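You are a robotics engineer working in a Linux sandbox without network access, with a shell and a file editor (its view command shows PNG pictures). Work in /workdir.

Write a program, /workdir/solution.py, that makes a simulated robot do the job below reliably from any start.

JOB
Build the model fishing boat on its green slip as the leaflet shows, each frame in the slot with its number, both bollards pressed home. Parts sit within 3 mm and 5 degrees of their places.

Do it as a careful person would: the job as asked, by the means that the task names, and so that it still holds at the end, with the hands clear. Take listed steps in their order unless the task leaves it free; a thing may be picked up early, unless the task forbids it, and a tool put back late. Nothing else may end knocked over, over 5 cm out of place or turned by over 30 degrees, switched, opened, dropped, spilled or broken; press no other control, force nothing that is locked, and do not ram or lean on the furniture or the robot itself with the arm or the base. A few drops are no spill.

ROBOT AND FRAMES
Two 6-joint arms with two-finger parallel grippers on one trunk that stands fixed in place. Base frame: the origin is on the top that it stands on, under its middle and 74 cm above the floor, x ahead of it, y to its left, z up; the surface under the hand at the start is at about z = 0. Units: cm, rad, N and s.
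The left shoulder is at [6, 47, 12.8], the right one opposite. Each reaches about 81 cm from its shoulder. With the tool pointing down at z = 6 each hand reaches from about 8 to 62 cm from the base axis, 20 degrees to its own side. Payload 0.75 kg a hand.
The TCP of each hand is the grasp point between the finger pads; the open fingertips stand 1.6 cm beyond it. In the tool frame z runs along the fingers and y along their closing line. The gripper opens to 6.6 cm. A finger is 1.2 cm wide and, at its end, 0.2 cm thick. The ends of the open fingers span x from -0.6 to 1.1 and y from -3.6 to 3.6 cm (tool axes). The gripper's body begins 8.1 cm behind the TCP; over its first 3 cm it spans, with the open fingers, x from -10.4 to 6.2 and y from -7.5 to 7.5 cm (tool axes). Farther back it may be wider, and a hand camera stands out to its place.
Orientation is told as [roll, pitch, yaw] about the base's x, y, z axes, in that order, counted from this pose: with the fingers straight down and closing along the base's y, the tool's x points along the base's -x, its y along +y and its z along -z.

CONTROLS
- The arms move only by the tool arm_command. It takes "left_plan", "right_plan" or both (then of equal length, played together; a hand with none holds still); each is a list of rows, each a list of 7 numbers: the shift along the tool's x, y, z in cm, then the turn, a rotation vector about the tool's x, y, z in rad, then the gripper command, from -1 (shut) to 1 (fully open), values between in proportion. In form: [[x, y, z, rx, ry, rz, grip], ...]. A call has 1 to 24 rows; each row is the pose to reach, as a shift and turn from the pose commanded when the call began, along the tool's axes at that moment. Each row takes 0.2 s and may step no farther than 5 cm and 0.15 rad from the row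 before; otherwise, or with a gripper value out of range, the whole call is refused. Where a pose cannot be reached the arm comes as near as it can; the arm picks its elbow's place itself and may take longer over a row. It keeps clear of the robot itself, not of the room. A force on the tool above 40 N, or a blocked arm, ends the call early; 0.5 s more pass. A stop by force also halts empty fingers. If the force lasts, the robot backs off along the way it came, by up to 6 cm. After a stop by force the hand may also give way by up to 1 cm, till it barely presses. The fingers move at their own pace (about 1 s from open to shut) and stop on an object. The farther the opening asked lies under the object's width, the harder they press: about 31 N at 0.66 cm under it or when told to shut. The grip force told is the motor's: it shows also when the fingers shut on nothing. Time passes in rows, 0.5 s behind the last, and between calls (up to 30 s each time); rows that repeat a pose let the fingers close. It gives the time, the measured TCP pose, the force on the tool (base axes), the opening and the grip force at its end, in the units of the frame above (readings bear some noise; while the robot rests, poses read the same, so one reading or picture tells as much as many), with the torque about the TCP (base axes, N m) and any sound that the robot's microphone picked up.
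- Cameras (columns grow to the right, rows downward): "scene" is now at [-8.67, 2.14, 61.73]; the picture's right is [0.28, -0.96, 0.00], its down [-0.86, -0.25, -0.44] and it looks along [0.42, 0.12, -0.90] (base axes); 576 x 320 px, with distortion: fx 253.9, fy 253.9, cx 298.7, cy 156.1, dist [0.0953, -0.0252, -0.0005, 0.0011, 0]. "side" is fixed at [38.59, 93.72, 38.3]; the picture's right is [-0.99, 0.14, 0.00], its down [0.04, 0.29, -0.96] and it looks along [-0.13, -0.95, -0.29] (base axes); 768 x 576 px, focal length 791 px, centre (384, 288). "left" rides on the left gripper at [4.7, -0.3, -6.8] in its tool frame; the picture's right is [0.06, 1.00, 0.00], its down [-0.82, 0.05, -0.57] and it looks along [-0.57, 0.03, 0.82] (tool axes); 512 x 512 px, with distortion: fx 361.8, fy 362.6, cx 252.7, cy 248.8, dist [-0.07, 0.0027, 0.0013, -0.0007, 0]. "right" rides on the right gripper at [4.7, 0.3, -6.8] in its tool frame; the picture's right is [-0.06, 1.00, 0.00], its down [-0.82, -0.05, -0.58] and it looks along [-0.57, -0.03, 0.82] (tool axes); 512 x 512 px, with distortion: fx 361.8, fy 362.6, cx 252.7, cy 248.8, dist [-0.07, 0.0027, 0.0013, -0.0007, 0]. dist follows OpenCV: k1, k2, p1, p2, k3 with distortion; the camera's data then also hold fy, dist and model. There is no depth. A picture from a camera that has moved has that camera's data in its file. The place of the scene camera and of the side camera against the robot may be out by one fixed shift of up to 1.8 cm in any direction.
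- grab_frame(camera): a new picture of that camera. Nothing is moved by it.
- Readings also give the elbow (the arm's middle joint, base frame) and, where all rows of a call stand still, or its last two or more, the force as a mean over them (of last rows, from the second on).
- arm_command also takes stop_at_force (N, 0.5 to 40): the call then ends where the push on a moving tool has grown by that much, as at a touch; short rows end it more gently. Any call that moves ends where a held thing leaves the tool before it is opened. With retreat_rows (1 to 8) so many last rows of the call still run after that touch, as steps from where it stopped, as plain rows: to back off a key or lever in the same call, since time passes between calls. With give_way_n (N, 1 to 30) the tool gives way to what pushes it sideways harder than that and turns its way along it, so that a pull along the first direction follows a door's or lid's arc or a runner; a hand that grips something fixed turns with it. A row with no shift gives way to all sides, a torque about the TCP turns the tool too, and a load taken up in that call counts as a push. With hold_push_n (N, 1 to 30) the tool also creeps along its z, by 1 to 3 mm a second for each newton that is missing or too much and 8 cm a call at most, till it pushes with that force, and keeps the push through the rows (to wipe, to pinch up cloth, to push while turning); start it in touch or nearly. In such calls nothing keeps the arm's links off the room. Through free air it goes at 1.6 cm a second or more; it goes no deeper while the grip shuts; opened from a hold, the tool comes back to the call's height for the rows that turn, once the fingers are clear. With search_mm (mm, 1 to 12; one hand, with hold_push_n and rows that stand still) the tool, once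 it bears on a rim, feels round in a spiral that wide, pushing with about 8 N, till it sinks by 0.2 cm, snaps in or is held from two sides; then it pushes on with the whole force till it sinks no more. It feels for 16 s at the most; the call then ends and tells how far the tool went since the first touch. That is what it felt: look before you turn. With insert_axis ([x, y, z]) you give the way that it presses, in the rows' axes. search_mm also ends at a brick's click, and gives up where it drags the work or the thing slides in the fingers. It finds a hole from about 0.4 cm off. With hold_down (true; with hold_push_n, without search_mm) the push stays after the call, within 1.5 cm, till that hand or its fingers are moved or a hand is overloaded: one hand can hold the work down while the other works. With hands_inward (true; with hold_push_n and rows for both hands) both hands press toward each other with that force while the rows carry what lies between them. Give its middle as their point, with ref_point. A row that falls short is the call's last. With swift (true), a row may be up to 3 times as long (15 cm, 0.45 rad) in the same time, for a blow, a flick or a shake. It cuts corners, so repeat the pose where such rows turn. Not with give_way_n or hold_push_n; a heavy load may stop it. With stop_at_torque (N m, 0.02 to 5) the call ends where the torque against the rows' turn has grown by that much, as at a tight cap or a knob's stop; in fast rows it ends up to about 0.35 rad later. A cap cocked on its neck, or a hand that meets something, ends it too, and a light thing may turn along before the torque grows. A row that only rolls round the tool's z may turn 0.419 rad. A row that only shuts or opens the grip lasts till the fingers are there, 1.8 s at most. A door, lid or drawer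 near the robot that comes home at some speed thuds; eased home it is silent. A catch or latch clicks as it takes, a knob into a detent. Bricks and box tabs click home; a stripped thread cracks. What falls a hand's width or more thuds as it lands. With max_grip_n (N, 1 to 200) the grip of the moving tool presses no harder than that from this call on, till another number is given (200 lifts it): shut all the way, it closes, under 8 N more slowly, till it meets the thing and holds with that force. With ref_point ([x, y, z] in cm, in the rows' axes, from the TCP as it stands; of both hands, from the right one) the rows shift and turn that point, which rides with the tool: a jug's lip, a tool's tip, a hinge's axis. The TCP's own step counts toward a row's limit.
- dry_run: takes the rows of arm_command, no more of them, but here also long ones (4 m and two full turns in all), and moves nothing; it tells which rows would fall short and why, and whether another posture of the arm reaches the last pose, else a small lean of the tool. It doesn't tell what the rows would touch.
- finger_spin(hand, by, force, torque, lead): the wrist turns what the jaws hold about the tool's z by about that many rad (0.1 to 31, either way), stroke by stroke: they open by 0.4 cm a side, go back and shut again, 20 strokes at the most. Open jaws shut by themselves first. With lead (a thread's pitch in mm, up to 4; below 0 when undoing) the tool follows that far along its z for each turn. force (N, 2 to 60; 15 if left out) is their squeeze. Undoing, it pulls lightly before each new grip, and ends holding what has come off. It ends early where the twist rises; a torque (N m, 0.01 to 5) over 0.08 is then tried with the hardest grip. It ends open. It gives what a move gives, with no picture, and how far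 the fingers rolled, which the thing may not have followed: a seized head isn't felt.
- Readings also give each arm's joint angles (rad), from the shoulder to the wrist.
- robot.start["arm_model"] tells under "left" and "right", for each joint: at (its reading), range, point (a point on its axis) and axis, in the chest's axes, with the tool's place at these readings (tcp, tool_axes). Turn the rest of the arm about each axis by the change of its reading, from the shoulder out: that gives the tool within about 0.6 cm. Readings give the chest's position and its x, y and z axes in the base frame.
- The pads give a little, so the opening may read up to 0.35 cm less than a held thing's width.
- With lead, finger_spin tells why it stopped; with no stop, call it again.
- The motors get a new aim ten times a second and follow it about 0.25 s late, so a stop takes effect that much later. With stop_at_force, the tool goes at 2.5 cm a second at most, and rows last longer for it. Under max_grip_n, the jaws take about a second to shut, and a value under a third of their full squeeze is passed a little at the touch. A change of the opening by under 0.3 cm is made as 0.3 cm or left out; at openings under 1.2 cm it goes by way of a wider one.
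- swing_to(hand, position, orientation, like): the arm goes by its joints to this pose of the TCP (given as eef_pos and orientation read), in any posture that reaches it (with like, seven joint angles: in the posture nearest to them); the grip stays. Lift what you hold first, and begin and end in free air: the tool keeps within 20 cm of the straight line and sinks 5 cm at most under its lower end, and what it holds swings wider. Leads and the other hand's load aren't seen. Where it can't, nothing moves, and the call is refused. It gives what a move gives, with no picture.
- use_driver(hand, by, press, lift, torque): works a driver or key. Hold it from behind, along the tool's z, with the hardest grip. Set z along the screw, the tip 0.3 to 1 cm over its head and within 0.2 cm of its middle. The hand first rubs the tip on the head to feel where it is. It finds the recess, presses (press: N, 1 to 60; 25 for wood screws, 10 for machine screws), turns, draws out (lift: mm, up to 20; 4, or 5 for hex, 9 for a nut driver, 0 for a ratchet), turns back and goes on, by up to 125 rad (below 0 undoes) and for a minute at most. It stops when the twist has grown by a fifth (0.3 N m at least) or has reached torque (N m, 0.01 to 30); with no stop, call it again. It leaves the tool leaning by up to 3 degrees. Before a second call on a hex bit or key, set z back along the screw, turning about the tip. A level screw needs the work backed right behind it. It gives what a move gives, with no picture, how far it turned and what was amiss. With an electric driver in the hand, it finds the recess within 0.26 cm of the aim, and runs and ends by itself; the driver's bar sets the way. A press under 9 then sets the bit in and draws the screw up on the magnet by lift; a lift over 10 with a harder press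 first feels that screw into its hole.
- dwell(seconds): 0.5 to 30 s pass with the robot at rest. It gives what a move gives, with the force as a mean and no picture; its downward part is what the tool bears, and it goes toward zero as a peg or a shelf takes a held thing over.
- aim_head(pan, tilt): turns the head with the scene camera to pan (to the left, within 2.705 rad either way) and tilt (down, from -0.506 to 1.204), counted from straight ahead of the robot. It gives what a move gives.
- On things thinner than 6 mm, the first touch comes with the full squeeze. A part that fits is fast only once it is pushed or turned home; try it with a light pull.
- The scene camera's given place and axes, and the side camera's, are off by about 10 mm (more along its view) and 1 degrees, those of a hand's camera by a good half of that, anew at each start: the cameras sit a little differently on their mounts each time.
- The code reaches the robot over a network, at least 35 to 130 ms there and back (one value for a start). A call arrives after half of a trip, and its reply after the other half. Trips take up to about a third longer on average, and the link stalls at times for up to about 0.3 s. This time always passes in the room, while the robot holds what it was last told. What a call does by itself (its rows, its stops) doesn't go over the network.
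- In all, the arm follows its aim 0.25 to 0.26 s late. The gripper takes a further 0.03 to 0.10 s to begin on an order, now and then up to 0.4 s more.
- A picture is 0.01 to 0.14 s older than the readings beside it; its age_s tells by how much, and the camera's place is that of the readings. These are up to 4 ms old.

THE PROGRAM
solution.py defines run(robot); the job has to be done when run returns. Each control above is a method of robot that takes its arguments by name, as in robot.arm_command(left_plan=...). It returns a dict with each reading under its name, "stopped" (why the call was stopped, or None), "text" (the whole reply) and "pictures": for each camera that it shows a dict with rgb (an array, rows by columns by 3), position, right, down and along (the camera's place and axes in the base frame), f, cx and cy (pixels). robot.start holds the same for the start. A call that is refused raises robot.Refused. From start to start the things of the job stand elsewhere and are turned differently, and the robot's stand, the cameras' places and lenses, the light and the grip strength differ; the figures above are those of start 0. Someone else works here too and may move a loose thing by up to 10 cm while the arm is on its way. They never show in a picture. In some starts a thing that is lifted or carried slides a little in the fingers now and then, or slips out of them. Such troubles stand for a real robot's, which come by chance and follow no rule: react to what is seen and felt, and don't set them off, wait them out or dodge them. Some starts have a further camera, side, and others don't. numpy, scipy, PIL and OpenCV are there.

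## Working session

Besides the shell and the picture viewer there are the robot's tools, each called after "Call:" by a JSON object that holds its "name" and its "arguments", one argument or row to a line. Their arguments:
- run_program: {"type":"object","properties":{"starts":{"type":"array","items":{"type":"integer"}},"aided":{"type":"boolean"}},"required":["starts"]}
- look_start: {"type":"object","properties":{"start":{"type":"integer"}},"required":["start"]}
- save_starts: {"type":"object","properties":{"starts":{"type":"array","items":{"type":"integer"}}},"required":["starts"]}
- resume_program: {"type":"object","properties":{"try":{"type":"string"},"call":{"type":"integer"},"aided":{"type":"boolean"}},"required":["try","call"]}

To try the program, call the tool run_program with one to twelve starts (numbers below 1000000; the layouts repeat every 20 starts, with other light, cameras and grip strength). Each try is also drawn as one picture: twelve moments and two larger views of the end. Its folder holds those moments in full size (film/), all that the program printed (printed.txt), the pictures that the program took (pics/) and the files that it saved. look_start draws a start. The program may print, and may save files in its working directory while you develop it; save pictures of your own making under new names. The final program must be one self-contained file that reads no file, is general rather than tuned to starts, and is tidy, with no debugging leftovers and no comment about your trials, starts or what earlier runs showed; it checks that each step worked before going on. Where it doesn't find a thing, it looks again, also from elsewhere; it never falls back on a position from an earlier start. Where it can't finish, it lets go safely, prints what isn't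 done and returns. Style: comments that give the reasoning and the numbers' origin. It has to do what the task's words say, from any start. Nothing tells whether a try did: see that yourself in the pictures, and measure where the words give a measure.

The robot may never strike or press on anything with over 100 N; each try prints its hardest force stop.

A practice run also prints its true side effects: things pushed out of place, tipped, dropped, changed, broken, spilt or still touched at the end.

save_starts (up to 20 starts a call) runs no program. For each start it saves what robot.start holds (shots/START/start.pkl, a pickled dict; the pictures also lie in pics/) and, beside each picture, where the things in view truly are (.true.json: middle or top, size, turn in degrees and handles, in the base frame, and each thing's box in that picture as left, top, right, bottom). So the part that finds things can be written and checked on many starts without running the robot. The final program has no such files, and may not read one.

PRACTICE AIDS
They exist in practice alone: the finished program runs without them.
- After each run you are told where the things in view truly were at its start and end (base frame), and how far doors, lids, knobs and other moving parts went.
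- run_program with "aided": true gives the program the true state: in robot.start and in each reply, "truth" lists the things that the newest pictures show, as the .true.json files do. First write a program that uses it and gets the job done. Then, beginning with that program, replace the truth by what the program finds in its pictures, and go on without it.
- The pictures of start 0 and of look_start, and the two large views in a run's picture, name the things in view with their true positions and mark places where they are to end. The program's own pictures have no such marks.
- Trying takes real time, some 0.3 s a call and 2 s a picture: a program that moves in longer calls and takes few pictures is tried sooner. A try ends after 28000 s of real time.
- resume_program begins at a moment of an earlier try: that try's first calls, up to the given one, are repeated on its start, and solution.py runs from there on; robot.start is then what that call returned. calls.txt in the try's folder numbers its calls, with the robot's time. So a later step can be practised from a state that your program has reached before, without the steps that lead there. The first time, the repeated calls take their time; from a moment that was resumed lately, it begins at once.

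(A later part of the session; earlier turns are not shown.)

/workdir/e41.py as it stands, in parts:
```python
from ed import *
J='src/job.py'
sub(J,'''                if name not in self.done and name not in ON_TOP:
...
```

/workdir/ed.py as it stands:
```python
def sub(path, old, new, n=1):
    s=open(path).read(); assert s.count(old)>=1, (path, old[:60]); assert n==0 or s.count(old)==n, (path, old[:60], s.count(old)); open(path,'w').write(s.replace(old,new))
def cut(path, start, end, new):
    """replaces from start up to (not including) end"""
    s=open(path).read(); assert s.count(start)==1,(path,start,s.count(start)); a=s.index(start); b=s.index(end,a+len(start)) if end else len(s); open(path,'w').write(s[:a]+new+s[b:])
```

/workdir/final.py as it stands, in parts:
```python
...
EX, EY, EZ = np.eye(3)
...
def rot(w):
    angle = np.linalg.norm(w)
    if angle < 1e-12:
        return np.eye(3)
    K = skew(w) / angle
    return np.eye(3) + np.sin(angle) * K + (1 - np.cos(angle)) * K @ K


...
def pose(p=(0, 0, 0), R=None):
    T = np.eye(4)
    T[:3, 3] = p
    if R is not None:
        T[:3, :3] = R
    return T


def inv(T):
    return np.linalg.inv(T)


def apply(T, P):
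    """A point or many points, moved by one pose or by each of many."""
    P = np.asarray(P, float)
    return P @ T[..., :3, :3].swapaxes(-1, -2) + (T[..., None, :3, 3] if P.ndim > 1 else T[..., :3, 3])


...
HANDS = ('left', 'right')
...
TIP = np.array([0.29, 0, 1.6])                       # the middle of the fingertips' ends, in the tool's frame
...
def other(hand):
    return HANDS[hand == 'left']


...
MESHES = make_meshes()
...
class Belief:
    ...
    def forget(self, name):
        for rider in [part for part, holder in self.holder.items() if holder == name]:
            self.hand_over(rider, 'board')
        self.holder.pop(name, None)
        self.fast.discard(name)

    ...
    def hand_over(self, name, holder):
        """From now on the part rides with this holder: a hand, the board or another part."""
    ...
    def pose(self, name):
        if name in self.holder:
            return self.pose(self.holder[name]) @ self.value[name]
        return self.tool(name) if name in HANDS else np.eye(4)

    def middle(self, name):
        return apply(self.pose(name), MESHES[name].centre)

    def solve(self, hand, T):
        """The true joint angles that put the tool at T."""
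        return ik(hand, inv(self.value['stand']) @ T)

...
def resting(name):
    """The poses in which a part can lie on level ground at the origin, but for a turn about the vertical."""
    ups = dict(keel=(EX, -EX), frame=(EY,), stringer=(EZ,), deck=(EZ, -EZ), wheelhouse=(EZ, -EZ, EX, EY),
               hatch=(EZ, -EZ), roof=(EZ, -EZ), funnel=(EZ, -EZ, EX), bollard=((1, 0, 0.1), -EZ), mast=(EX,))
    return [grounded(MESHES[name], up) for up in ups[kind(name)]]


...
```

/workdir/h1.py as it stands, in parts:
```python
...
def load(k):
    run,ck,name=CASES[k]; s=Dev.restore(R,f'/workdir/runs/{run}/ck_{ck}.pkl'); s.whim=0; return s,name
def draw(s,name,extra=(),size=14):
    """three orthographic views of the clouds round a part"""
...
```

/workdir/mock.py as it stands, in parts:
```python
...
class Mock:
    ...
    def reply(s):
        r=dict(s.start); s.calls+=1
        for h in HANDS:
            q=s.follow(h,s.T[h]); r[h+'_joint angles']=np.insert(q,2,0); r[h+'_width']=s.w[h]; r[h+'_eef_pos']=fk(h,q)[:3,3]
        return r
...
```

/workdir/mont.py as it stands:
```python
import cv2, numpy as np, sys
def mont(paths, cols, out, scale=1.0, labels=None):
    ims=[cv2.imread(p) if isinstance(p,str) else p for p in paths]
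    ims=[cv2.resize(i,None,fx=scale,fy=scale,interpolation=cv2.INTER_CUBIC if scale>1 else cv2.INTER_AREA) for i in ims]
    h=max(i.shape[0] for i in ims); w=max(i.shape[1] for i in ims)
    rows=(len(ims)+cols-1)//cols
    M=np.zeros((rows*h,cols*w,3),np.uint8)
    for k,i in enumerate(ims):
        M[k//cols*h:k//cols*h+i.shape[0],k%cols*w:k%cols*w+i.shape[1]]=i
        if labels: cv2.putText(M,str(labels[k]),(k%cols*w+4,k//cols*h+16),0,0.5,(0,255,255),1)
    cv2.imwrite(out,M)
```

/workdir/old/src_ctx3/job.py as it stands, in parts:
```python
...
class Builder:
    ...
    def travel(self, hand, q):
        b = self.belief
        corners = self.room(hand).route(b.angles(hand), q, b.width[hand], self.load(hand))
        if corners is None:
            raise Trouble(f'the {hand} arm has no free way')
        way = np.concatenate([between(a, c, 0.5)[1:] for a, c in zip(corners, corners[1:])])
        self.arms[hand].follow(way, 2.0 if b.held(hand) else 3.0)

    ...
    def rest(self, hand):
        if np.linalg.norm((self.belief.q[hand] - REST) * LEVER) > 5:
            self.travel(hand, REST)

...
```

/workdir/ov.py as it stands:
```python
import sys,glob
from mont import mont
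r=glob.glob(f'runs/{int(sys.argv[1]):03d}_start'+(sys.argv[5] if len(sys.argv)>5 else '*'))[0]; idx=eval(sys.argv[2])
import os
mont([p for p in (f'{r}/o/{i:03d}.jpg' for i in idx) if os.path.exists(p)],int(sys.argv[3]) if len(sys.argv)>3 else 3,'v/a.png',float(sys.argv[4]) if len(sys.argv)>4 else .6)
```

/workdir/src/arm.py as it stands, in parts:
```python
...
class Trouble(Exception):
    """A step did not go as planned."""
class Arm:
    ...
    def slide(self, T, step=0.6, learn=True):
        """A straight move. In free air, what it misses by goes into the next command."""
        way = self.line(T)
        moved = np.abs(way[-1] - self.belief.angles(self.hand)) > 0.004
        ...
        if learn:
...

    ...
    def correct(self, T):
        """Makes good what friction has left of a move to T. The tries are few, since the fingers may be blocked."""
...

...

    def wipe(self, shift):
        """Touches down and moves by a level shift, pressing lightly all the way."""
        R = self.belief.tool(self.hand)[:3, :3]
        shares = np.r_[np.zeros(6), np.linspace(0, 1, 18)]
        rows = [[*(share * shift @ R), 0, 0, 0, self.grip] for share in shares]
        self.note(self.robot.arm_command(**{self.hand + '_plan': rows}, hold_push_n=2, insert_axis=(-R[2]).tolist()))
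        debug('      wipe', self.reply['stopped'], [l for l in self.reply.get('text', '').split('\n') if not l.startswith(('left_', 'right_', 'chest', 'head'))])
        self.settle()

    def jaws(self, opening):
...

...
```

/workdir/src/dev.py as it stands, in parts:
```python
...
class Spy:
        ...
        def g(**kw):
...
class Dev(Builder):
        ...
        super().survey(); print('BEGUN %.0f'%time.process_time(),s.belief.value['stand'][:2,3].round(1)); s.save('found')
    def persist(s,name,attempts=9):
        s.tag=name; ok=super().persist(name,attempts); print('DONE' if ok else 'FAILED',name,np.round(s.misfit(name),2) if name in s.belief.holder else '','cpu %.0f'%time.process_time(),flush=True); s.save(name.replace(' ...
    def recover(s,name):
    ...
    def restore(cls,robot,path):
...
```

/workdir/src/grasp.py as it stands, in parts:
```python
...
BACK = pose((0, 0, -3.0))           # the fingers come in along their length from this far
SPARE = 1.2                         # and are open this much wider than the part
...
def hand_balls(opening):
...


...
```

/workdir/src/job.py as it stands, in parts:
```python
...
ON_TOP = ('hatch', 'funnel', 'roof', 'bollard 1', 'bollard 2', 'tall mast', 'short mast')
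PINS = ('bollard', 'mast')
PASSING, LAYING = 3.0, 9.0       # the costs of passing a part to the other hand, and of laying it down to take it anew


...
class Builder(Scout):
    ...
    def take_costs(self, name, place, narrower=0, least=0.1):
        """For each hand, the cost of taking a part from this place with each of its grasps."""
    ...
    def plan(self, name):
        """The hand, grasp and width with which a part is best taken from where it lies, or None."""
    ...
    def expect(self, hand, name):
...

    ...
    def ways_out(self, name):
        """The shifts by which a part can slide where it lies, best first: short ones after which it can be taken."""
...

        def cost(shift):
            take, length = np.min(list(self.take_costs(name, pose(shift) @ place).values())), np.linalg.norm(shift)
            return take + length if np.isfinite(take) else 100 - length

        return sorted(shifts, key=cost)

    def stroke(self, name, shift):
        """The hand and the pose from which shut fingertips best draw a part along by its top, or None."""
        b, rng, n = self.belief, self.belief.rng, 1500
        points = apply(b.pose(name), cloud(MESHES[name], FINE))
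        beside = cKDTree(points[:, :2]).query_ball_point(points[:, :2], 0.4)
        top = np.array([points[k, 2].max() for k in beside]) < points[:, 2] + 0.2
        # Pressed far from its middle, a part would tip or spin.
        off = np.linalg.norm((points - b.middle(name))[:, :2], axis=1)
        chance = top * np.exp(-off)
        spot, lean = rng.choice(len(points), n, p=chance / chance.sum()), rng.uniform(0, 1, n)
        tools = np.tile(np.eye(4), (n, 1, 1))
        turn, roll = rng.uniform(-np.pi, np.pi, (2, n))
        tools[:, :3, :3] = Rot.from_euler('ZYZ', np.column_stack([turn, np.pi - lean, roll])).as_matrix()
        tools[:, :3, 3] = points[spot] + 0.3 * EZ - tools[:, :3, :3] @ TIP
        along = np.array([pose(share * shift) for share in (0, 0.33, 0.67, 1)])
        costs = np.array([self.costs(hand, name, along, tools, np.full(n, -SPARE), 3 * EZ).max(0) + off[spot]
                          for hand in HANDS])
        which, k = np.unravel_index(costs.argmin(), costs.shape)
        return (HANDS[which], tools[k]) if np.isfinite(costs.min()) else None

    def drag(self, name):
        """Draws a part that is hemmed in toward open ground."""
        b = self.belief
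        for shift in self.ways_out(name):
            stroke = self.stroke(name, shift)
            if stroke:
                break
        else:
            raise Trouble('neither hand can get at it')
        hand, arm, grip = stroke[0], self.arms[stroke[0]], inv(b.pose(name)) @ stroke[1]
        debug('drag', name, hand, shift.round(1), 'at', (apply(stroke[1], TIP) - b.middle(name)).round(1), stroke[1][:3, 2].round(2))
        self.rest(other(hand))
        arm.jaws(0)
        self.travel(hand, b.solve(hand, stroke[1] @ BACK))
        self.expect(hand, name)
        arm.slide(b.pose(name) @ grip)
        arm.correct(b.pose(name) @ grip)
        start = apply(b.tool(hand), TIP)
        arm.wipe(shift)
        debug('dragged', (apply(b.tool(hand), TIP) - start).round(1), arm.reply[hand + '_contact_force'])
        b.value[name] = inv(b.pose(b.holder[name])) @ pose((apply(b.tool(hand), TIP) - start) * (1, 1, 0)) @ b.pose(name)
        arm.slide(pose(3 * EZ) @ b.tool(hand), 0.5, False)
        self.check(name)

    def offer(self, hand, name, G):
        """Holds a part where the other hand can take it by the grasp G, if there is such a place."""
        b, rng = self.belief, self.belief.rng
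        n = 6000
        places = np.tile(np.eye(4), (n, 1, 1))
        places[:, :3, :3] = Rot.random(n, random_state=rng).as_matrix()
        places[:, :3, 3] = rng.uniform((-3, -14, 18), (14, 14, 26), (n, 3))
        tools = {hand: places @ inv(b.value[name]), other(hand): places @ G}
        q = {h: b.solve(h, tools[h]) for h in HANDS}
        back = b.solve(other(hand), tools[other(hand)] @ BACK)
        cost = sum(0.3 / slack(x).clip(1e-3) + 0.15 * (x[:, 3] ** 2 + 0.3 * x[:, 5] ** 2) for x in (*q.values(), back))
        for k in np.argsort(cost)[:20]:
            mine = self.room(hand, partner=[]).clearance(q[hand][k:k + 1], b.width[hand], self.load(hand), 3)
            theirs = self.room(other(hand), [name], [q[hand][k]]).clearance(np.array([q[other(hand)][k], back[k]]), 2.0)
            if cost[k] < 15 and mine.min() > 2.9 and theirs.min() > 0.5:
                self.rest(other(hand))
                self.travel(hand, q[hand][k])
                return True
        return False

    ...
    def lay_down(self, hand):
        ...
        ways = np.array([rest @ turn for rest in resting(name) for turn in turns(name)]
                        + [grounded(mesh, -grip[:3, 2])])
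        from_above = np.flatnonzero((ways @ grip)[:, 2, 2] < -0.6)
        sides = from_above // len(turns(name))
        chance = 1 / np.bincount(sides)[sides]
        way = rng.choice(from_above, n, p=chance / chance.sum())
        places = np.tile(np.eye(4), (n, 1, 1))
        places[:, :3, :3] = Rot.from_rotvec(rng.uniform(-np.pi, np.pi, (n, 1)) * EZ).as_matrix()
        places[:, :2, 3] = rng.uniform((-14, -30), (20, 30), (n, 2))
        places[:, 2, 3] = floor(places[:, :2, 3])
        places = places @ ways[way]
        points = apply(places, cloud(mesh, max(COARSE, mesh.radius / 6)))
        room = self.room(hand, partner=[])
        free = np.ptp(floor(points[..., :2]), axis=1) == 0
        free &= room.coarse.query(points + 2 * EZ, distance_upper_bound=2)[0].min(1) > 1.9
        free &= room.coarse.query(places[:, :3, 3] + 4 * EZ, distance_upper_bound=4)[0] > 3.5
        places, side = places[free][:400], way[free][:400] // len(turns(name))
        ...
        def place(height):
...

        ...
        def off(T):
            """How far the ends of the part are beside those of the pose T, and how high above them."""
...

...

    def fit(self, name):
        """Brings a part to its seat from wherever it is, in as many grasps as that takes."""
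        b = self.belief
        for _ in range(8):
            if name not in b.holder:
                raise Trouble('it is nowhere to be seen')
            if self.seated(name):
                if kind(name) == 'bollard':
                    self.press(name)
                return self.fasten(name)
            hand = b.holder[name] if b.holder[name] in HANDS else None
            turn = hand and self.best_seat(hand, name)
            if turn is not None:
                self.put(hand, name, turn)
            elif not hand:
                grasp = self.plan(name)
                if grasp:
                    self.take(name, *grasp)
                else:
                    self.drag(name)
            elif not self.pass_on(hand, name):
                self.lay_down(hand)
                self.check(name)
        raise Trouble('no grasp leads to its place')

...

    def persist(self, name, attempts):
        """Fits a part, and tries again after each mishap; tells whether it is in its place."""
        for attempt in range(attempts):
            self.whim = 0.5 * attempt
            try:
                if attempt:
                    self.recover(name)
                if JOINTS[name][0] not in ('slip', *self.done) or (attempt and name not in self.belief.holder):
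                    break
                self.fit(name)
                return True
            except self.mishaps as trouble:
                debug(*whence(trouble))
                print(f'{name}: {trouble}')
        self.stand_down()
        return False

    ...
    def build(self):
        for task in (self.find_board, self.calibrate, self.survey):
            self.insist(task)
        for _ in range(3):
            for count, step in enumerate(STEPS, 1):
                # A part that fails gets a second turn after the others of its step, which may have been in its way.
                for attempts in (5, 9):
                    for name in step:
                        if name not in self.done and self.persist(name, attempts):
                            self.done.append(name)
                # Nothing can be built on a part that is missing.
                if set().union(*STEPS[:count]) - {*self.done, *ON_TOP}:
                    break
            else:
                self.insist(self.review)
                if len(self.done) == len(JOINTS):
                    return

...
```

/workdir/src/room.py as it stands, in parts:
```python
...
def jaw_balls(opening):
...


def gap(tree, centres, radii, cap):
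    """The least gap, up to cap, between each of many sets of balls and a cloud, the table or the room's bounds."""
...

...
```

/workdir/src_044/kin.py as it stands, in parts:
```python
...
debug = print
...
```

```bash
cd /workdir && python - <<'E'
from ed import *
cut('src/job.py','''        tools[:, :3, 3] = points[spot] + 0.3 * EZ''','''        which, k = np.unravel_index(costs.argmin(), costs.shape)
        return (HANDS''','''        # The lowest corner of the fingertips begins just above the spot; the rest of them must be clear of the part.
        balls = jaw_balls(0)
        fingers = apply(tools, balls[:, :3])
        tools[:, :3, 3] = points[spot] + 0.45 * EZ - fingers[np.arange(n), fingers[..., 2].argmin(1)]
        clear = gap(cKDTree(points), apply(tools, balls[:, :3]), balls[:, 3], 0.3) > 0.15
        tools, along = tools[clear], [pose(share * shift) for share in (0, 0.33, 0.67, 1)]
        shut = np.full(len(tools), -SPARE)
        costs = off[spot[clear]] + [self.costs(hand, name, along, tools, shut, 3 * EZ).max(0) for hand in HANDS]
''')
E
cat > h2.py <<'E'
from h1 import *
def scene(k):
    if k==0: return load(0)
    s=Dev.restore(R,'/workdir/runs/043_start147/ck_%s.pkl'%('funnel' if k in(1,2,5,6) else 'found' if k==3 else 'roof')); s.whim=0; b=s.belief; D=b.pose('deck')
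    if k==1: name='roof'; T=D@pose((2.4+2.75,5.4,.4))
    if k==2: name='roof'; T=D@pose((4.3,5.4,2.9),rot(EY*np.radians(60)))@pose(-MESHES['roof'].centre)
    if k==3: name='keel'; T=pose((27.3,0,.9))@resting('keel')[0]; T[0,3]+=26.9-apply(T,MESHES[name].centre)[0]+1
    if k==4: name='bollard 1'; T=pose((4.47+.7,-16,.9),rot(EZ*np.pi/2))@resting(name)[0]; T[:2,3]+=np.array((4.47+.7,-16))-apply(T,MESHES[name].centre)[:2]
    if k==5: name='hatch'; T=pose((3.0,3,2.87))
    if k==6: name='bollard 1'; T=pose((0,0,2.87),rot(EZ*np.pi/2))@resting(name)[0]; T[:2,3]+=np.array((3,0))-apply(T,MESHES[name].centre)[:2]
    b.forget(name); b.place(name,T,.02,.005); return s,name
if __name__=='__main__':
    rows=[]
    for k in map(int,sys.argv[1].split(',')):
        s,name=scene(k); b=s.belief; t=time.process_time(); print('--',k,name,b.middle(name).round(1)); g=s.plan(name); extra=[]
        print('plan %.0f s'%(time.process_time()-t))
        if g: extra=[(apply(b.pose(name)@g[1],hand_balls(g[2]+.5)[:,:3]),(0,160,0))]
        else:
            ws=s.ways_out(name); print(len(ws),'ways %.0f s'%(time.process_time()-t),np.round(ws[:4],1).tolist())
            for w in ws:
                st=s.stroke(name,w)
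                if st:
                    print('stroke',w.round(1),st[0],st[1][:3,2].round(2),'%.0f s'%(time.process_time()-t),'then',np.min(list(s.take_costs(name,pose(w)@b.pose(name)).values())).round(1))
                    extra=[(apply(pose(x*w)@st[1],hand_balls(0)[:,:3]),(0,160,0)) for x in (0,1)]; break
        rows.append(draw(s,name,extra,9))
    cv2.imwrite('/workdir/v/a.png',cv2.resize(np.vstack([cv2.erode(r,np.ones((2,2))) for r in rows]),None,fx=.7,fy=.7,interpolation=cv2.INTER_AREA))
E
python h2.py 0,1,2,3,4,5,6
```

```text
-- 0 frame 2 [14.9 34.5  2.6]
plan 1 s
14 ways 2 s [[-0.7, -5.2, 0.0], [-2.3, 5.5, 0.0], [-3.6, -4.8, 0.0], [-3.8, 2.9, 0.0]]
stroke [-0.7 -5.2  0. ] left [-0.06 -0.07 -1.  ] 4 s then 3.6
-- 1 roof [ 5.2  5.6 11.7]
plan roof left 6.81 put inf [0.7 1.1 0.6] [-0.5  -0.87  0.  ] [ 0.87 -0.5   0.  ]
plan 0 s
-- 2 roof [ 4.3  5.6 13.6]
plan roof left 1.64 put 0.47 [ 0.  -0.2  0.7] [ 0.   -0.5  -0.87] [ 0.    0.87 -0.5 ]
plan 0 s
-- 3 keel [27.9  0.   1.2]
plan 0 s
14 ways 2 s [[6.0, 0.6, 0.0], [4.9, 3.5, 0.0], [2.5, 5.5, 0.0], [0.6, -6.0, 0.0]]
stroke [2.5 5.5 0. ] left [ 0.44 -0.39 -0.81] 3 s then inf
-- 4 bollard 1 [  5.2 -16.    1.5]
plan bollard 1 right 10.01 put 1.73 [-0.2  0.2  2.2] [-0.71  0.71  0.  ] [0. 0. 1.]
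plan 1 s
-- 5 hatch [3.  3.  3.5]
plan 0 s
21 ways 2 s [[5.1, -3.2, 0.0], [2.8, -5.3, 0.0], [6.0, -0.2, 0.0], [5.3, 2.8, 0.0]]
-- 6 bollard 1 [3.  0.  3.5]
plan 1 s
24 ways 10 s [[5.0, -3.3, 0.0], [6.0, -0.4, 0.0], [5.4, 2.7, 0.0], [2.7, -5.4, 0.0]]
```

View /workdir/v/a.png

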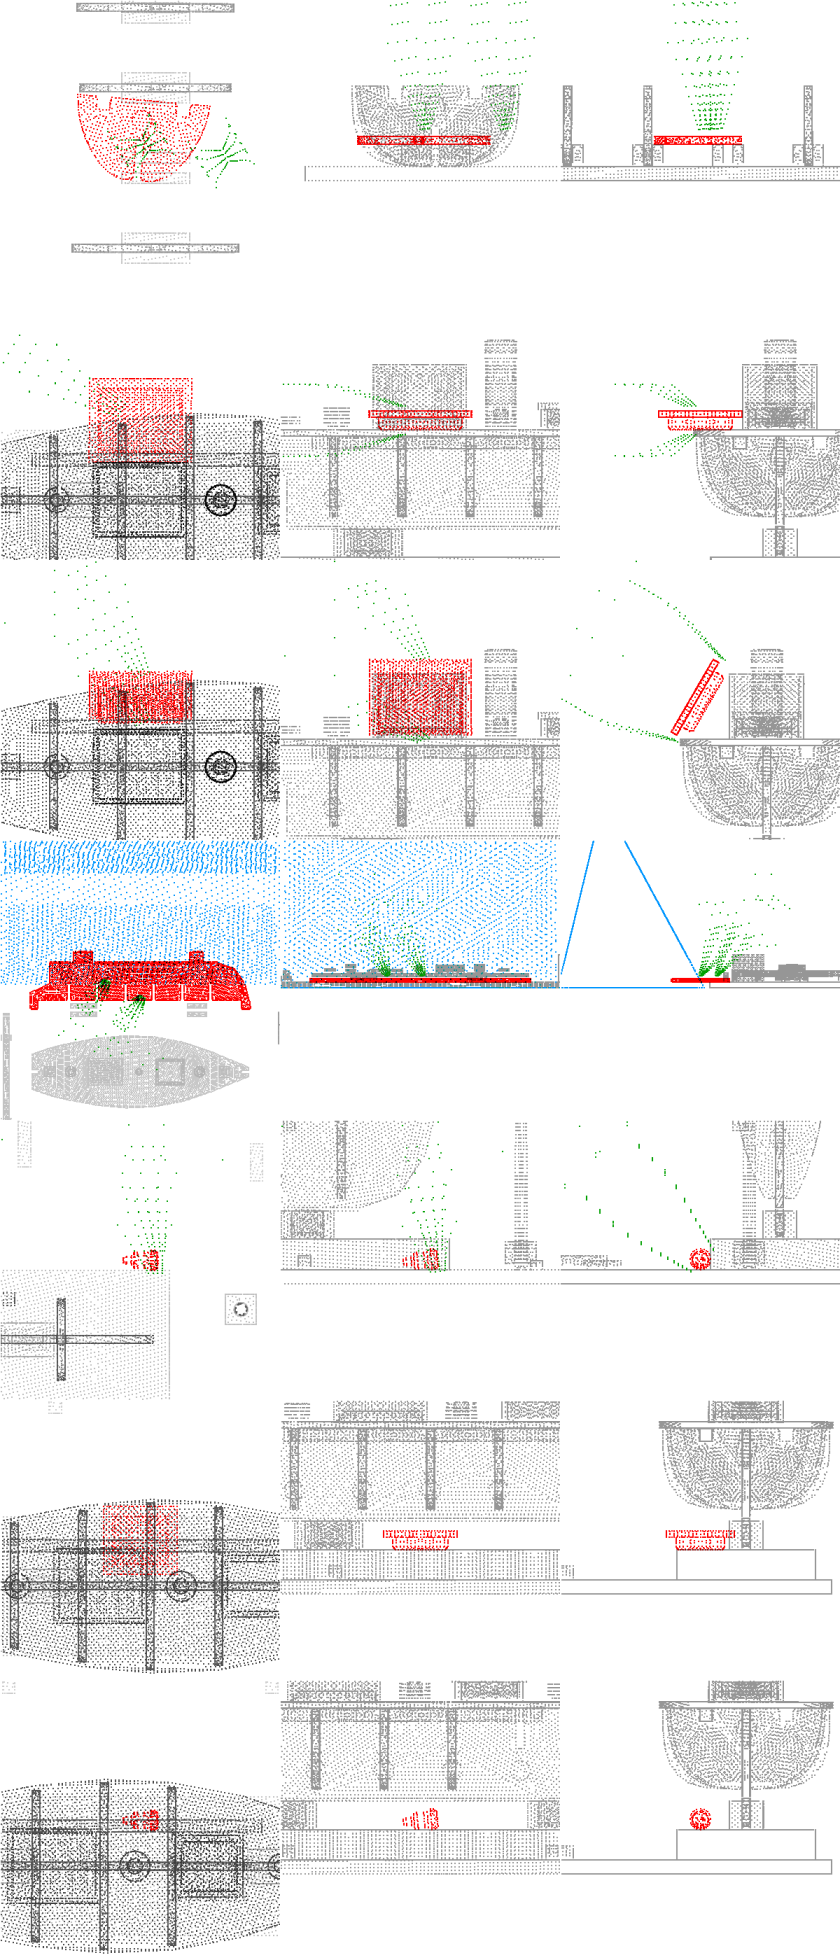

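```bash
cd /workdir && python - <<'E'
from ed import *
sub('src/job.py','''        def cost(shift):
            take, length = np.min(list(self.take_costs(name, pose(shift) @ place).values())), np.linalg.norm(shift)
            return take + length if np.isfinite(take) else 100 - length

        return sorted(shifts, key=cost)
''','''        def astray(shift):
            middle = (b.middle(name) + shift)[:2]
            return np.linalg.norm(middle - middle.clip(*WORK_AREA))

        def cost(shift):
            take, length = np.min(list(self.take_costs(name, pose(shift) @ place).values())), np.linalg.norm(shift)
            return take + length if np.isfinite(take) else 100 - length + 2 * astray(shift)

        return sorted((shift for shift in shifts if astray(shift) <= astray(0)), key=cost)
''')
sub('src/job.py','''rng.uniform((-14, -30), (20, 30), (n, 2))''','''rng.uniform(*WORK_AREA, (n, 2))''')
sub('src/job.py','''PINS = ('bollard', 'mast')
''','''PINS = ('bollard', 'mast')
WORK_AREA = (-14, -30), (20, 30)         # corners of the ground that is well clear of the robot and the leaflet
''')
sub('src/job.py','rng.uniform(0, 1, n)','rng.uniform(0, 1.15, n)')
E
python h2.py 0,3,5,6
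cat > solution.py <<'E'
import sys; sys.path.insert(0,'/workdir/src')
from dev import *
def run(robot):
  try:
    s=Dev.restore(robot,'/workdir/runs/043_start147/ck_trouble5.pkl')
    s.persist('frame 2',3)
  except Exception:
    import traceback; traceback.print_exc(file=sys.stdout)
  finally: print(' '*3200)
E
```

```text
-- 0 frame 2 [14.9 34.5  2.6]
plan 1 s
6 ways 2 s [[-0.7, -5.2, 0.0], [-3.6, -4.8, 0.0], [-3.9, -1.6, 0.0], [-0.3, -2.0, 0.0]]
stroke [-0.7 -5.2  0. ] left [-0.    0.01 -1.  ] 3 s then 3.6
-- 3 keel [27.9  0.   1.2]
plan 0 s
2 ways 1 s [[-0.4, 3.7, 0.0], [-0.2, 2.0, 0.0]]
stroke [-0.4  3.7  0. ] right [ 0.31  0.33 -0.89] 1 s then inf
-- 5 hatch [3.  3.  3.5]
plan 0 s
21 ways 2 s [[5.1, -3.2, 0.0], [2.8, -5.3, 0.0], [6.0, -0.2, 0.0], [5.3, 2.8, 0.0]]
stroke [ 5.1 -3.2  0. ] right [-0.73  0.46 -0.51] 3 s then 0.5
-- 6 bollard 1 [3.  0.  3.5]
plan 1 s
24 ways 10 s [[5.0, -3.3, 0.0], [6.0, -0.4, 0.0], [5.4, 2.7, 0.0], [2.7, -5.4, 0.0]]
```

Call:
{"name": "resume_program", "arguments": {
  "try": "043_start147",
  "call": 265,
  "aided": true
}}

```text
start 147: the program ran to its end; ended at 1297 s after 280 calls; force stops 0; side effects: none; picture: runs/045_start147/film.png
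truly, at the start (base frame, cm): boat keel middle [51.3, -5.1, 5.4], turned -90.0 degrees; red dot frame middle [30.7, 28.5, 3.5], turned 0.0 degrees; orange dot frame middle [46.3, 28.5, 3.5], turned 0.0 degrees; yellow dot frame middle [35.9, 28.5, 3.5], turned 0.0 degrees; green dot frame middle [51.5, 28.5, 3.5], turned 0.0 degrees; blue dot frame middle [41.1, 28.5, 3.5], turned 0.0 degrees; purple dot frame middle [25.5, 28.5, 3.5], turned 0.0 degrees; deck stringer middle [40.5, 15.8, 2.2], turned 0.0 degrees; deck stringer middle [40.5, 19.4, 2.2], turned 0.0 degrees; boat deck middle [41.7, -5.0, 2.7], turned -90.0 degrees; white wheelhouse middle [48.5, -29.5, 3.0], turned -90.0 degrees; wheelhouse roof middle [32.7, -46.5, 1.5], turned 99.0 degrees; hatch cover middle [49.1, -42.0, 2.0], turned 11.0 degrees; boat funnel middle [34.2, -34.3, 3.8], turned 48.0 degrees; tall mast middle [30.0, -27.5, 7.2], turned -90.0 degrees; short mast middle [30.0, -32.5, 5.4], turned -90.0 degrees
truly, at the end (base frame, cm): boat keel middle [28.1, -5.1, 7.6], turned -90.0 degrees; red dot frame middle [30.9, 28.5, 3.5], turned 0.0 degrees; orange dot frame middle [46.5, 28.5, 3.5], turned 0.0 degrees; yellow dot frame middle [36.1, 28.5, 3.5], turned 0.0 degrees; green dot frame middle [51.7, 28.4, 3.5], turned 0.0 degrees; blue dot frame middle [42.8, 25.4, 2.3], turned 176.0 degrees; purple dot frame middle [28.1, -16.0, 8.1], turned 90.0 degrees; deck stringer middle [40.7, 15.8, 2.2], turned 0.0 degrees; deck stringer middle [40.7, 19.4, 2.2], turned 0.0 degrees; boat deck middle [41.8, -5.1, 2.7], turned -90.0 degrees; white wheelhouse middle [48.6, -29.6, 3.0], turned -90.0 degrees; wheelhouse roof middle [32.7, -46.5, 1.5], turned 99.0 degrees; hatch cover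 middle [49.2, -42.3, 1.9], turned 6.0 degrees; boat funnel middle [34.2, -34.3, 3.8], turned 48.0 degrees; tall mast middle [30.1, -27.5, 7.2], turned -90.0 degrees; short mast middle [30.0, -32.5, 5.4], turned -90.0 degrees
```

```bash
cd /workdir && grep -v "^ *$" runs/045_start147/printed.txt | cut -c1-330 | head -60; sed -n 264,290p runs/045_start147/calls.txt
```

```text
drag frame 2 left [-0.7 -5.2  0. ] at [-0.3  0.3  0.6] [-0.    0.01 -1.  ]
  [83 l frame 2] jump 1.3 left finger +:0.51/160
      wipe None ['t: 600.1', "left joints allow a turn about the tool's z of: [2.967, -2.967]"]
dragged [-0.4 -4.6 -0.6] [-3.7, 2.6, -2.0]
  [84 l frame 2] jump 0.5 frame 2:0.39/100
  [85 l frame 2] jump 0.5 
      frame 2 edge 0.47/122 merit 0.39 [0. 1. 0.] [14.8 30.9  1.6]
      frame 2 edge 0.09/23 merit 0.06 [0. 1. 0.] [15.1 33.8  1.2]
      frame 2 edge 0.36/55 merit 0.30 [0. 1. 0.] [16.9 31.9  1.4]
      frame 2 edge 0.76/164 merit 0.65 [ 0. -1.  0.] [14.7 31.3  2.5]
  [86 l frame 2] jump 0.6 boat:0.93/73
      rival 0.65 [  0.9 147. ] 1.39 [14.7 31.2  2.5] [-0.3  -0.95  0.  ]
      rival 0.3 [ 0.1 63. ] 0.0 [16.9 31.9  1.5] [ 0.06  1.   -0.02]
found frame 2 1.39 [14.7 31.2  2.5] [-0.3  -0.95  0.  ]
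drag frame 2 left [-0.9 -1.8  0. ] at [-0.2 -0.5  0.6] [-0.06 -0.07 -1.  ]
  [87 l frame 2] jump 1.0 left finger +:0.48/161 left finger -:0.05/150 boat:0.75/44
      wipe None ['t: 638.8', "left joints allow a turn about the tool's z of: [1.745, -4.363]"]
dragged [-0.7 -1.8 -0.8] [-2.6, 0.9, -1.3]
  [88 l frame 2] jump 0.9 frame 5:0.10/75 frame 2:0.03/198 boat:0.78/211
  [89 l frame 2] jump 1.0 
      frame 2 edge 0.49/108 merit 0.40 [0. 1. 0.] [14.9 30.9  1.3]
      frame 2 edge 0.02/90 merit 0.01 [0. 1. 0.] [14.8 34.1  1.2]
      frame 2 edge 0.01/57 merit 0.01 [0. 1. 0.] [15.2 29.5  1.2]
      frame 2 edge 0.86/179 merit 0.72 [-0.3 -1.   0. ] [14.7 31.2  2.5]
  [90 l frame 2] jump 0.9 
      rival 0.72 [  0.83 215.  ] 1.38 [14.7 31.2  2.5] [-0.3  -0.95 -0.01]
      rival 0.4 [  0.47 120.  ] 0.0 [15.  31.   1.5] [0.11 0.98 0.15]
found frame 2 1.38 [14.7 31.2  2.5] [-0.3  -0.95 -0.01]
drag frame 2 left [-0.2 -2.   0. ] at [-0.2 -0.5  0.6] [-0.   -0.04 -1.  ]
  [91 l frame 2] jump 1.1 left finger +:0.50/160 left finger -:0.53/148 boat:0.60/73
      wipe None ['t: 677.4', "left joints allow a turn about the tool's z of: [1.222, -4.712]"]
dragged [-0.3 -1.8 -0.9] [1.0, -0.2, -0.8]
  [92 l frame 2] jump 0.8 boat:0.69/450
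drag frame 2 left [-0.2 -2.   0. ] at [0.  0.4 0.6] [ 0.03  0.11 -0.99]
  [93 l frame 2] jump 0.8 left finger +:0.50/160 left finger -:0.52/148
      wipe None ['t: 702.0', "left joints allow a turn about the tool's z of: [1.92, -4.189]"]
dragged [ 0.1 -1.1 -0.6] [0.5, -1.6, 0.0]
  [94 l frame 2] jump 1.0 frame 2:0.06/172
  [95 l frame 2] jump 0.7 boat:0.98/51
      frame 2 edge 0.46/76 merit 0.36 [0. 1. 0.] [14.6 30.7  1.2]
      frame 2 edge 0.04/57 merit 0.03 [0. 1. 0.] [14.7 28.6  1.2]
      frame 2 edge 0.15/46 merit 0.10 [0. 1. 0.] [13.3 33.   1.2]
      frame 2 edge 0.40/159 merit 0.31 [-0.3 -1.  -0. ] [14.3 31.3  2.6]
  [96 l frame 2] jump 1.0 frame 2:0.07/114
      rival 0.36 [ 0.3 96. ] 0.0 [14.9 31.1  1.4] [-0.03  0.96 -0.27]
      rival 0.31 [  0.85 203.  ] 1.01 [14.6 31.3  2.4] [ 0.   -0.88 -0.47]
found frame 2 1.01 [14.6 31.3  2.4] [ 0.   -0.88 -0.47]
drag frame 2 left [-0.4 -0.9  0. ] at [0.5 0.3 0.6] [ 0.09  0.08 -0.99]
  [97 l frame 2] jump 0.8 left finger +:0.48/160 boat:0.50/44
      wipe None ['t: 742.8', "left joints allow a turn about the tool's z of: [1.571, -4.363]"]
dragged [ 0.1 -0.  -0.5] [1.7, -1.8, 1.4]
  [98 l frame 2] jump 0.6 
drag frame 2 left [-0.2 -2.   0. ] at [-0.  -0.4  0.6] [-0.11 -0.   -0.99]
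  [99 l frame 2] jump 0.5 left finger +:0.48/161 left finger -:0.48/147
      wipe None ['t: 769.9', "left joints allow a turn about the tool's z of: [5.061, -1.047]"]
dragged [ 0.2 -1.2 -0.4] [1.7, -0.7, 1.5]
  [100 l frame 2] jump 2.4 
drag frame 2 left [-0.4 -2.   0. ] at [-0.1  0.4  0.7] [-0.09  0.17 -0.98]
  [101 l frame 2] jump 2.5 left finger +:0.51/160 left finger -:0.53/149
      wipe None ['t: 797.3', "left joints allow a turn about the tool's z of: [2.618, -3.316]"]
264 574.7 s arm_command
265 574.7 s grab_frame
266 581.1 s arm_command
267 583.8 s arm_command
268 589.2 s arm_command
269 590.4 s arm_command
270 590.5 s grab_frame
271 593.2 s arm_command
272 594.7 s arm_command
273 600.1 s arm_command
274 600.9 s swing_to
275 603.4 s arm_command
276 605.2 s arm_command
277 609.5 s arm_command
278 609.5 s grab_frame
279 612.3 s arm_command
280 612.4 s grab_frame
281 617.5 s arm_command
282 617.6 s grab_frame
283 625.0 s arm_command
284 628.7 s arm_command
285 628.8 s grab_frame
286 632.1 s arm_command
287 633.4 s arm_command
288 638.8 s arm_command
289 639.5 s swing_to
290 642.1 s arm_command
```

```bash
cd /workdir && grep -v "^ *$" runs/045_start147/printed.txt | grep "^drag\|^found\|^frame\|FAIL\|RECOV\|Trace\|Error" | cut -c1-130 | tail -42; python ov.py 045 "[83,84,86,87,88,92,96,99]" 4 .3
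```

```text
drag frame 2 left [-0.4 -2.   0. ] at [-0.1  0.4  0.7] [-0.09  0.17 -0.98]
dragged [ 0.2 -1.  -0.2] [0.3, 0.4, 1.0]
drag frame 2 left [-0.5 -1.9  0. ] at [ 0.4 -0.3  0.6] [ 0.12  0.06 -0.99]
dragged [ 0.1 -0.7 -0.3] [0.8, -1.5, -0.5]
frame 2: no grasp leads to its place
RECOVER frame 2
drag frame 2 left [-0.6 -1.6  0. ] at [0.5 0.2 0.7] [ 0.26 -0.13 -0.96]
dragged [ 0.4 -1.5 -0.5] [5.5, -2.6, 1.1]
drag frame 2 left [-0.4 -1.4  0. ] at [ 0.3 -0.5  0.7] [ 0.02 -0.18 -0.98]
dragged [-0.  -0.6 -0.3] [3.7, -1.7, 2.3]
drag frame 2 left [-0.6 -0.8  0. ] at [0.1 0.5 0.7] [ 0.21  0.18 -0.96]
dragged [ 0.2 -0.  -0.3] [3.4, -1.6, 0.7]
drag frame 2 left [-0.5 -0.8  0. ] at [0.6 0.1 0.6] [ 0.1   0.26 -0.96]
dragged [ 0.1 -0.  -0.3] [1.2, -1.5, 0.8]
drag frame 2 left [-0.4 -1.2  0. ] at [ 0.2 -0.2  0.7] [ 0.05 -0.19 -0.98]
dragged [ 0.  -0.5 -0.3] [0.8, -0.1, 0.7]
drag frame 2 left [-0.7 -1.1  0. ] at [0.  0.7 0.7] [ 0.23  0.4  -0.89]
dragged [ 0.  -0.  -0.3] [-1.4, 0.8, 0.2]
drag frame 2 left [-0.8 -0.6  0. ] at [ 0.2 -0.5  0.6] [ 0.08 -0.06 -1.  ]
dragged [ 0.1 -0.1 -0.2] [-3.2, 1.8, -0.7]
drag frame 2 left [-0.7 -1.1  0. ] at [ 0.3 -0.5  0.6] [ 0.11 -0.12 -0.99]
dragged [ 0.  -0.2 -0.3] [-0.2, -0.5, 2.0]
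frame 2: no grasp leads to its place
RECOVER frame 2
drag frame 2 left [-0.5 -0.8  0. ] at [0.4 0.3 0.7] [ 0.2   0.22 -0.95]
dragged [ 0.  -0.  -0.5] [-0.4, -0.1, 1.7]
drag frame 2 left [-0.9 -0.9  0. ] at [-0.1  0.4  0.7] [-0.15  0.19 -0.97]
dragged [ 0.  -0.  -0.2] [4.5, -1.6, 1.9]
drag frame 2 left [-0.8 -1.   0. ] at [ 0.5 -0.   0.6] [ 0.07  0.01 -1.  ]
dragged [ 0.2 -0.  -0.2] [0.7, -0.8, 1.5]
drag frame 2 left [-0.4 -1.2  0. ] at [-0.1 -0.4  0.6] [-0.12 -0.05 -0.99]
dragged [ 0.  -0.3 -0.3] [3.7, -2.6, 1.5]
drag frame 2 left [-0.7 -1.   0. ] at [0.3 0.4 0.6] [-0.09  0.06 -0.99]
dragged [ 0.1 -0.1 -0.2] [1.6, -1.4, 0.3]
drag frame 2 left [-0.5 -1.1  0. ] at [0.3 0.7 0.6] [ 0.05  0.06 -1.  ]
dragged [ 0.2 -0.  -0.4] [0.3, -0.8, 0.7]
drag frame 2 left [-0.6 -1.1  0. ] at [ 0.5 -0.1  0.6] [ 0.12  0.15 -0.98]
dragged [ 0.  -0.1 -0.3] [1.8, -2.2, 0.5]
drag frame 2 left [-0.6 -1.1  0. ] at [0.4 0.6 0.6] [ 0.    0.19 -0.98]
dragged [ 0.1 -0.1 -0.3] [-0.1, 0.5, 1.9]
frame 2: no grasp leads to its place
FAILED frame 2 [ 39.5  135.13] cpu 116
```

View /workdir/v/a.png

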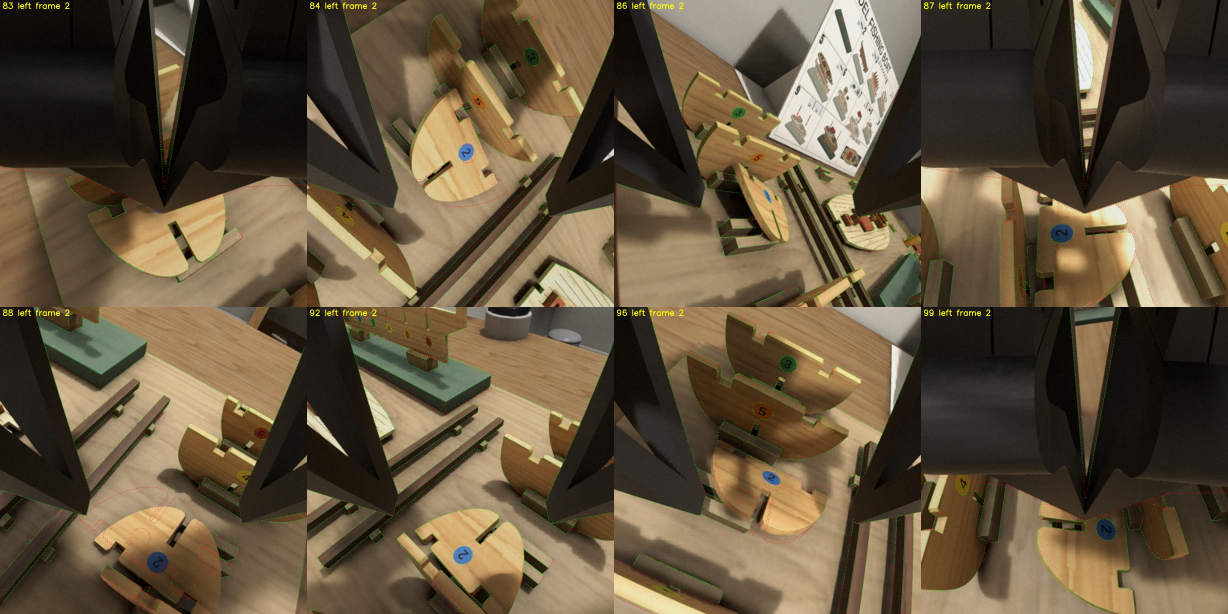

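```bash
cd /workdir && python - <<'E'
from ed import *
sub('src/job.py','''                if grasp:
                    self.take(name, *grasp)
                else:
                    self.drag(name)
''','''                if not grasp:
                    dragged = last and self.drag(name)
                    raise Trouble('it had to be dragged' if dragged else 'neither hand can get at it')
                self.take(name, *grasp)
''')
sub('src/job.py','''    def fit(self, name):
        """Brings a part to its seat from wherever it is, in as many grasps as that takes."""''','''    def fit(self, name, last):
        """Brings a part to its seat in as many grasps as that takes. Dragging it is kept for its last turn."""''')
sub('src/job.py','''    def persist(self, name, attempts):''','''    def persist(self, name, last):''')
sub('src/job.py','''        for attempt in range(attempts):''','''        for attempt in range(10 if last else 4):''')
sub('src/job.py','''                self.fit(name)
                return True''','''                self.fit(name, last)
                return True''')
sub('src/job.py','''                for attempts in (5, 9):''','''                for last in (False, True):''')
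sub('src/job.py','self.persist(name, attempts)','self.persist(name, last)')
cut('src/job.py','''    def drag(self, name):''','''    def offer(self''','''    def drag(self, name):
        """Draws a part that is hemmed in toward open ground; tells whether there was a way to."""
        b = self.belief
        for shift in self.ways_out(name):
            stroke = self.stroke(name, shift)
            if stroke:
                break
        else:
            return False
        hand, tool = stroke
        arm, spot = self.arms[hand], inv(b.pose(name)) @ tool
        debug('drag', name, hand, shift.round(1), 'at', (apply(stroke[1], TIP) - b.middle(name)).round(1), stroke[1][:3, 2].round(2))
        self.rest(other(hand))
        arm.jaws(0)
        self.travel(hand, b.solve(hand, tool @ BACK))
        self.expect(hand, name)
        arm.slide(b.pose(name) @ spot)
        arm.correct(b.pose(name) @ spot)
        start = b.tool(hand)
        arm.wipe(shift)
        moved = (b.tool(hand) - start)[:3, 3] * (1, 1, 0)
        debug('dragged', moved.round(1), arm.reply[hand + '_contact_force'])
        b.hand_over(name, 'board')
        b.value[name] = pose(moved) @ b.value[name]
        arm.slide(pose(3 * EZ) @ b.tool(hand), 0.5, False)
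        return True

''')
sub('src/job.py','''            return take + length if np.isfinite(take) else 100 - length + 2 * astray(shift)
''','''            luck = b.rng.uniform(0, 3 * self.whim)
            return luck + (take + length if np.isfinite(take) else 20 - length + 2 * astray(shift))
''')
cut('src/arm.py','''    def wipe(self, shift):''','''        rows = [[*(share''','''    def wipe(self, shift):
        """Touches down and moves by a level shift, pressing lightly. Friction swallows about the first 0.8 cm."""
        R = self.belief.tool(self.hand)[:3, :3]
        shares = np.r_[np.zeros(6), np.linspace(0, 1 + 0.8 / np.linalg.norm(shift), 18)]
''')
sub('src/arm.py','hold_push_n=2,','hold_push_n=3,')
sub('src/dev.py','''    def persist(s,name,attempts=9):
        s.tag=name; ok=super().persist(name,attempts)''','''    def persist(s,name,last=True):
        s.tag=name; ok=super().persist(name,last)''')
E
sed -i "s/s.persist('frame 2',3)/s.persist('frame 2',True)/" solution.py; rm -rf runs/045*; python build.py
```

```text
2935 lines; too long: [1529]
undefined set() unused set()
```

Call:
{"name": "resume_program", "arguments": {
  "try": "043_start147",
  "call": 265,
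  "aided": true
}}

```text
start 147: the program ran to its end; ended at 952 s after 167 calls; force stops 0; side effects: none; picture: runs/046_start147/film.png
truly, at the start (base frame, cm): boat keel middle [51.3, -5.1, 5.4], turned -90.0 degrees; red dot frame middle [30.7, 28.5, 3.5], turned 0.0 degrees; orange dot frame middle [46.3, 28.5, 3.5], turned 0.0 degrees; yellow dot frame middle [35.9, 28.5, 3.5], turned 0.0 degrees; green dot frame middle [51.5, 28.5, 3.5], turned 0.0 degrees; blue dot frame middle [41.1, 28.5, 3.5], turned 0.0 degrees; purple dot frame middle [25.5, 28.5, 3.5], turned 0.0 degrees; deck stringer middle [40.5, 15.8, 2.2], turned 0.0 degrees; deck stringer middle [40.5, 19.4, 2.2], turned 0.0 degrees; boat deck middle [41.7, -5.0, 2.7], turned -90.0 degrees; white wheelhouse middle [48.5, -29.5, 3.0], turned -90.0 degrees; wheelhouse roof middle [32.7, -46.5, 1.5], turned 99.0 degrees; hatch cover middle [49.1, -42.0, 2.0], turned 11.0 degrees; boat funnel middle [34.2, -34.3, 3.8], turned 48.0 degrees; tall mast middle [30.0, -27.5, 7.2], turned -90.0 degrees; short mast middle [30.0, -32.5, 5.4], turned -90.0 degrees
truly, at the end (base frame, cm): boat keel middle [28.0, -5.1, 7.6], turned -90.0 degrees; red dot frame middle [30.7, 28.5, 3.5], turned 0.0 degrees; orange dot frame middle [46.3, 28.5, 3.5], turned 0.0 degrees; yellow dot frame middle [35.9, 28.5, 3.5], turned 0.0 degrees; green dot frame middle [51.5, 28.5, 3.5], turned 0.0 degrees; blue dot frame middle [28.0, -11.5, 8.1], turned 90.0 degrees; purple dot frame middle [28.0, -16.0, 8.1], turned 90.0 degrees; deck stringer middle [40.5, 15.8, 2.2], turned 0.0 degrees; deck stringer middle [40.5, 19.4, 2.2], turned 0.0 degrees; boat deck middle [41.7, -5.0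, 2.7], turned -90.0 degrees; white wheelhouse middle [48.5, -29.5, 3.0], turned -90.0 degrees; wheelhouse roof middle [32.7, -46.5, 1.5], turned 99.0 degrees; hatch cover middle [49.2, -42.1, 2.0], turned 9.0 degrees; boat funnel middle [34.2, -34.3, 3.8], turned 48.0 degrees; tall mast middle [30.0, -27.5, 7.2], turned -90.0 degrees; short mast middle [30.0, -32.5, 5.4], turned -90.0 degrees
```

```bash
cd /workdir && grep -v "^ *$" runs/046_start147/printed.txt | grep "^drag\|^found\|^frame\|FAIL\|RECOV\|Trace\|Error\|^plan\|^lay\|^pass\|DONE" | cut -c1-150; sed -n 1529p final.py
```

```text
drag frame 2 left [-0.7 -5.2  0. ] at [-0.3  0.3  0.6] [-0.    0.01 -1.  ]
dragged [-0.5 -5.7 -0. ] [-6.3, 3.4, -0.4]
frame 2: it had to be dragged
RECOVER frame 2
found frame 2 1.38 [14.7 30.9  2.4] [-0.28 -0.96 -0.03]
drag frame 2 left [-1.1 -1.6  0. ] at [ 0.4 -0.3  0.7] [ 0.1  -0.09 -0.99]
dragged [-1.  -2.5 -0. ] [-5.4, 3.2, -0.3]
frame 2: it had to be dragged
RECOVER frame 2
found frame 2 0.99 [14.6 30.3  2.3] [ 0.   -0.89 -0.45]
drag frame 2 left [-0.3 -1.   0. ] at [0.5 0.1 0.6] [ 0.04 -0.01 -1.  ]
dragged [ 0.2 -0.6 -0. ] [0.4, -0.2, 1.5]
frame 2: it had to be dragged
RECOVER frame 2
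drag frame 2 left [-0.7 -0.7  0. ] at [0.3 0.4 0.6] [ 0.04  0.02 -1.  ]
dragged [ 0.1 -0.1 -0. ] [0.0, 0.6, 2.3]
frame 2: it had to be dragged
RECOVER frame 2
drag frame 2 left [-0.3 -1.2  0. ] at [ 0.4 -0.5  0.7] [ 0.21  0.04 -0.98]
dragged [ 0.4 -0.7 -0. ] [-1.2, 0.4, 1.3]
frame 2: it had to be dragged
RECOVER frame 2
drag frame 2 left [-0.6 -1.1  0. ] at [-0.1 -0.4  0.6] [-0.01 -0.01 -1.  ]
dragged [-0.8 -1.6 -0. ] [1.1, -0.4, 0.6]
frame 2: it had to be dragged
RECOVER frame 2
found frame 2 1.45 [14.3 30.   2.2] [ 0.24  0.97 -0.01]
plan frame 2 left 10.96 put inf [-0.6  0.   2.6] [ 0.5  -0.87  0.  ] [-0.87 -0.5   0.  ]
pass frame 2 4.57
DONE frame 2 [0. 0.] cpu 61
        """For each pose of the tool, whether something else stands between the open fingers and a part of this width."""
```

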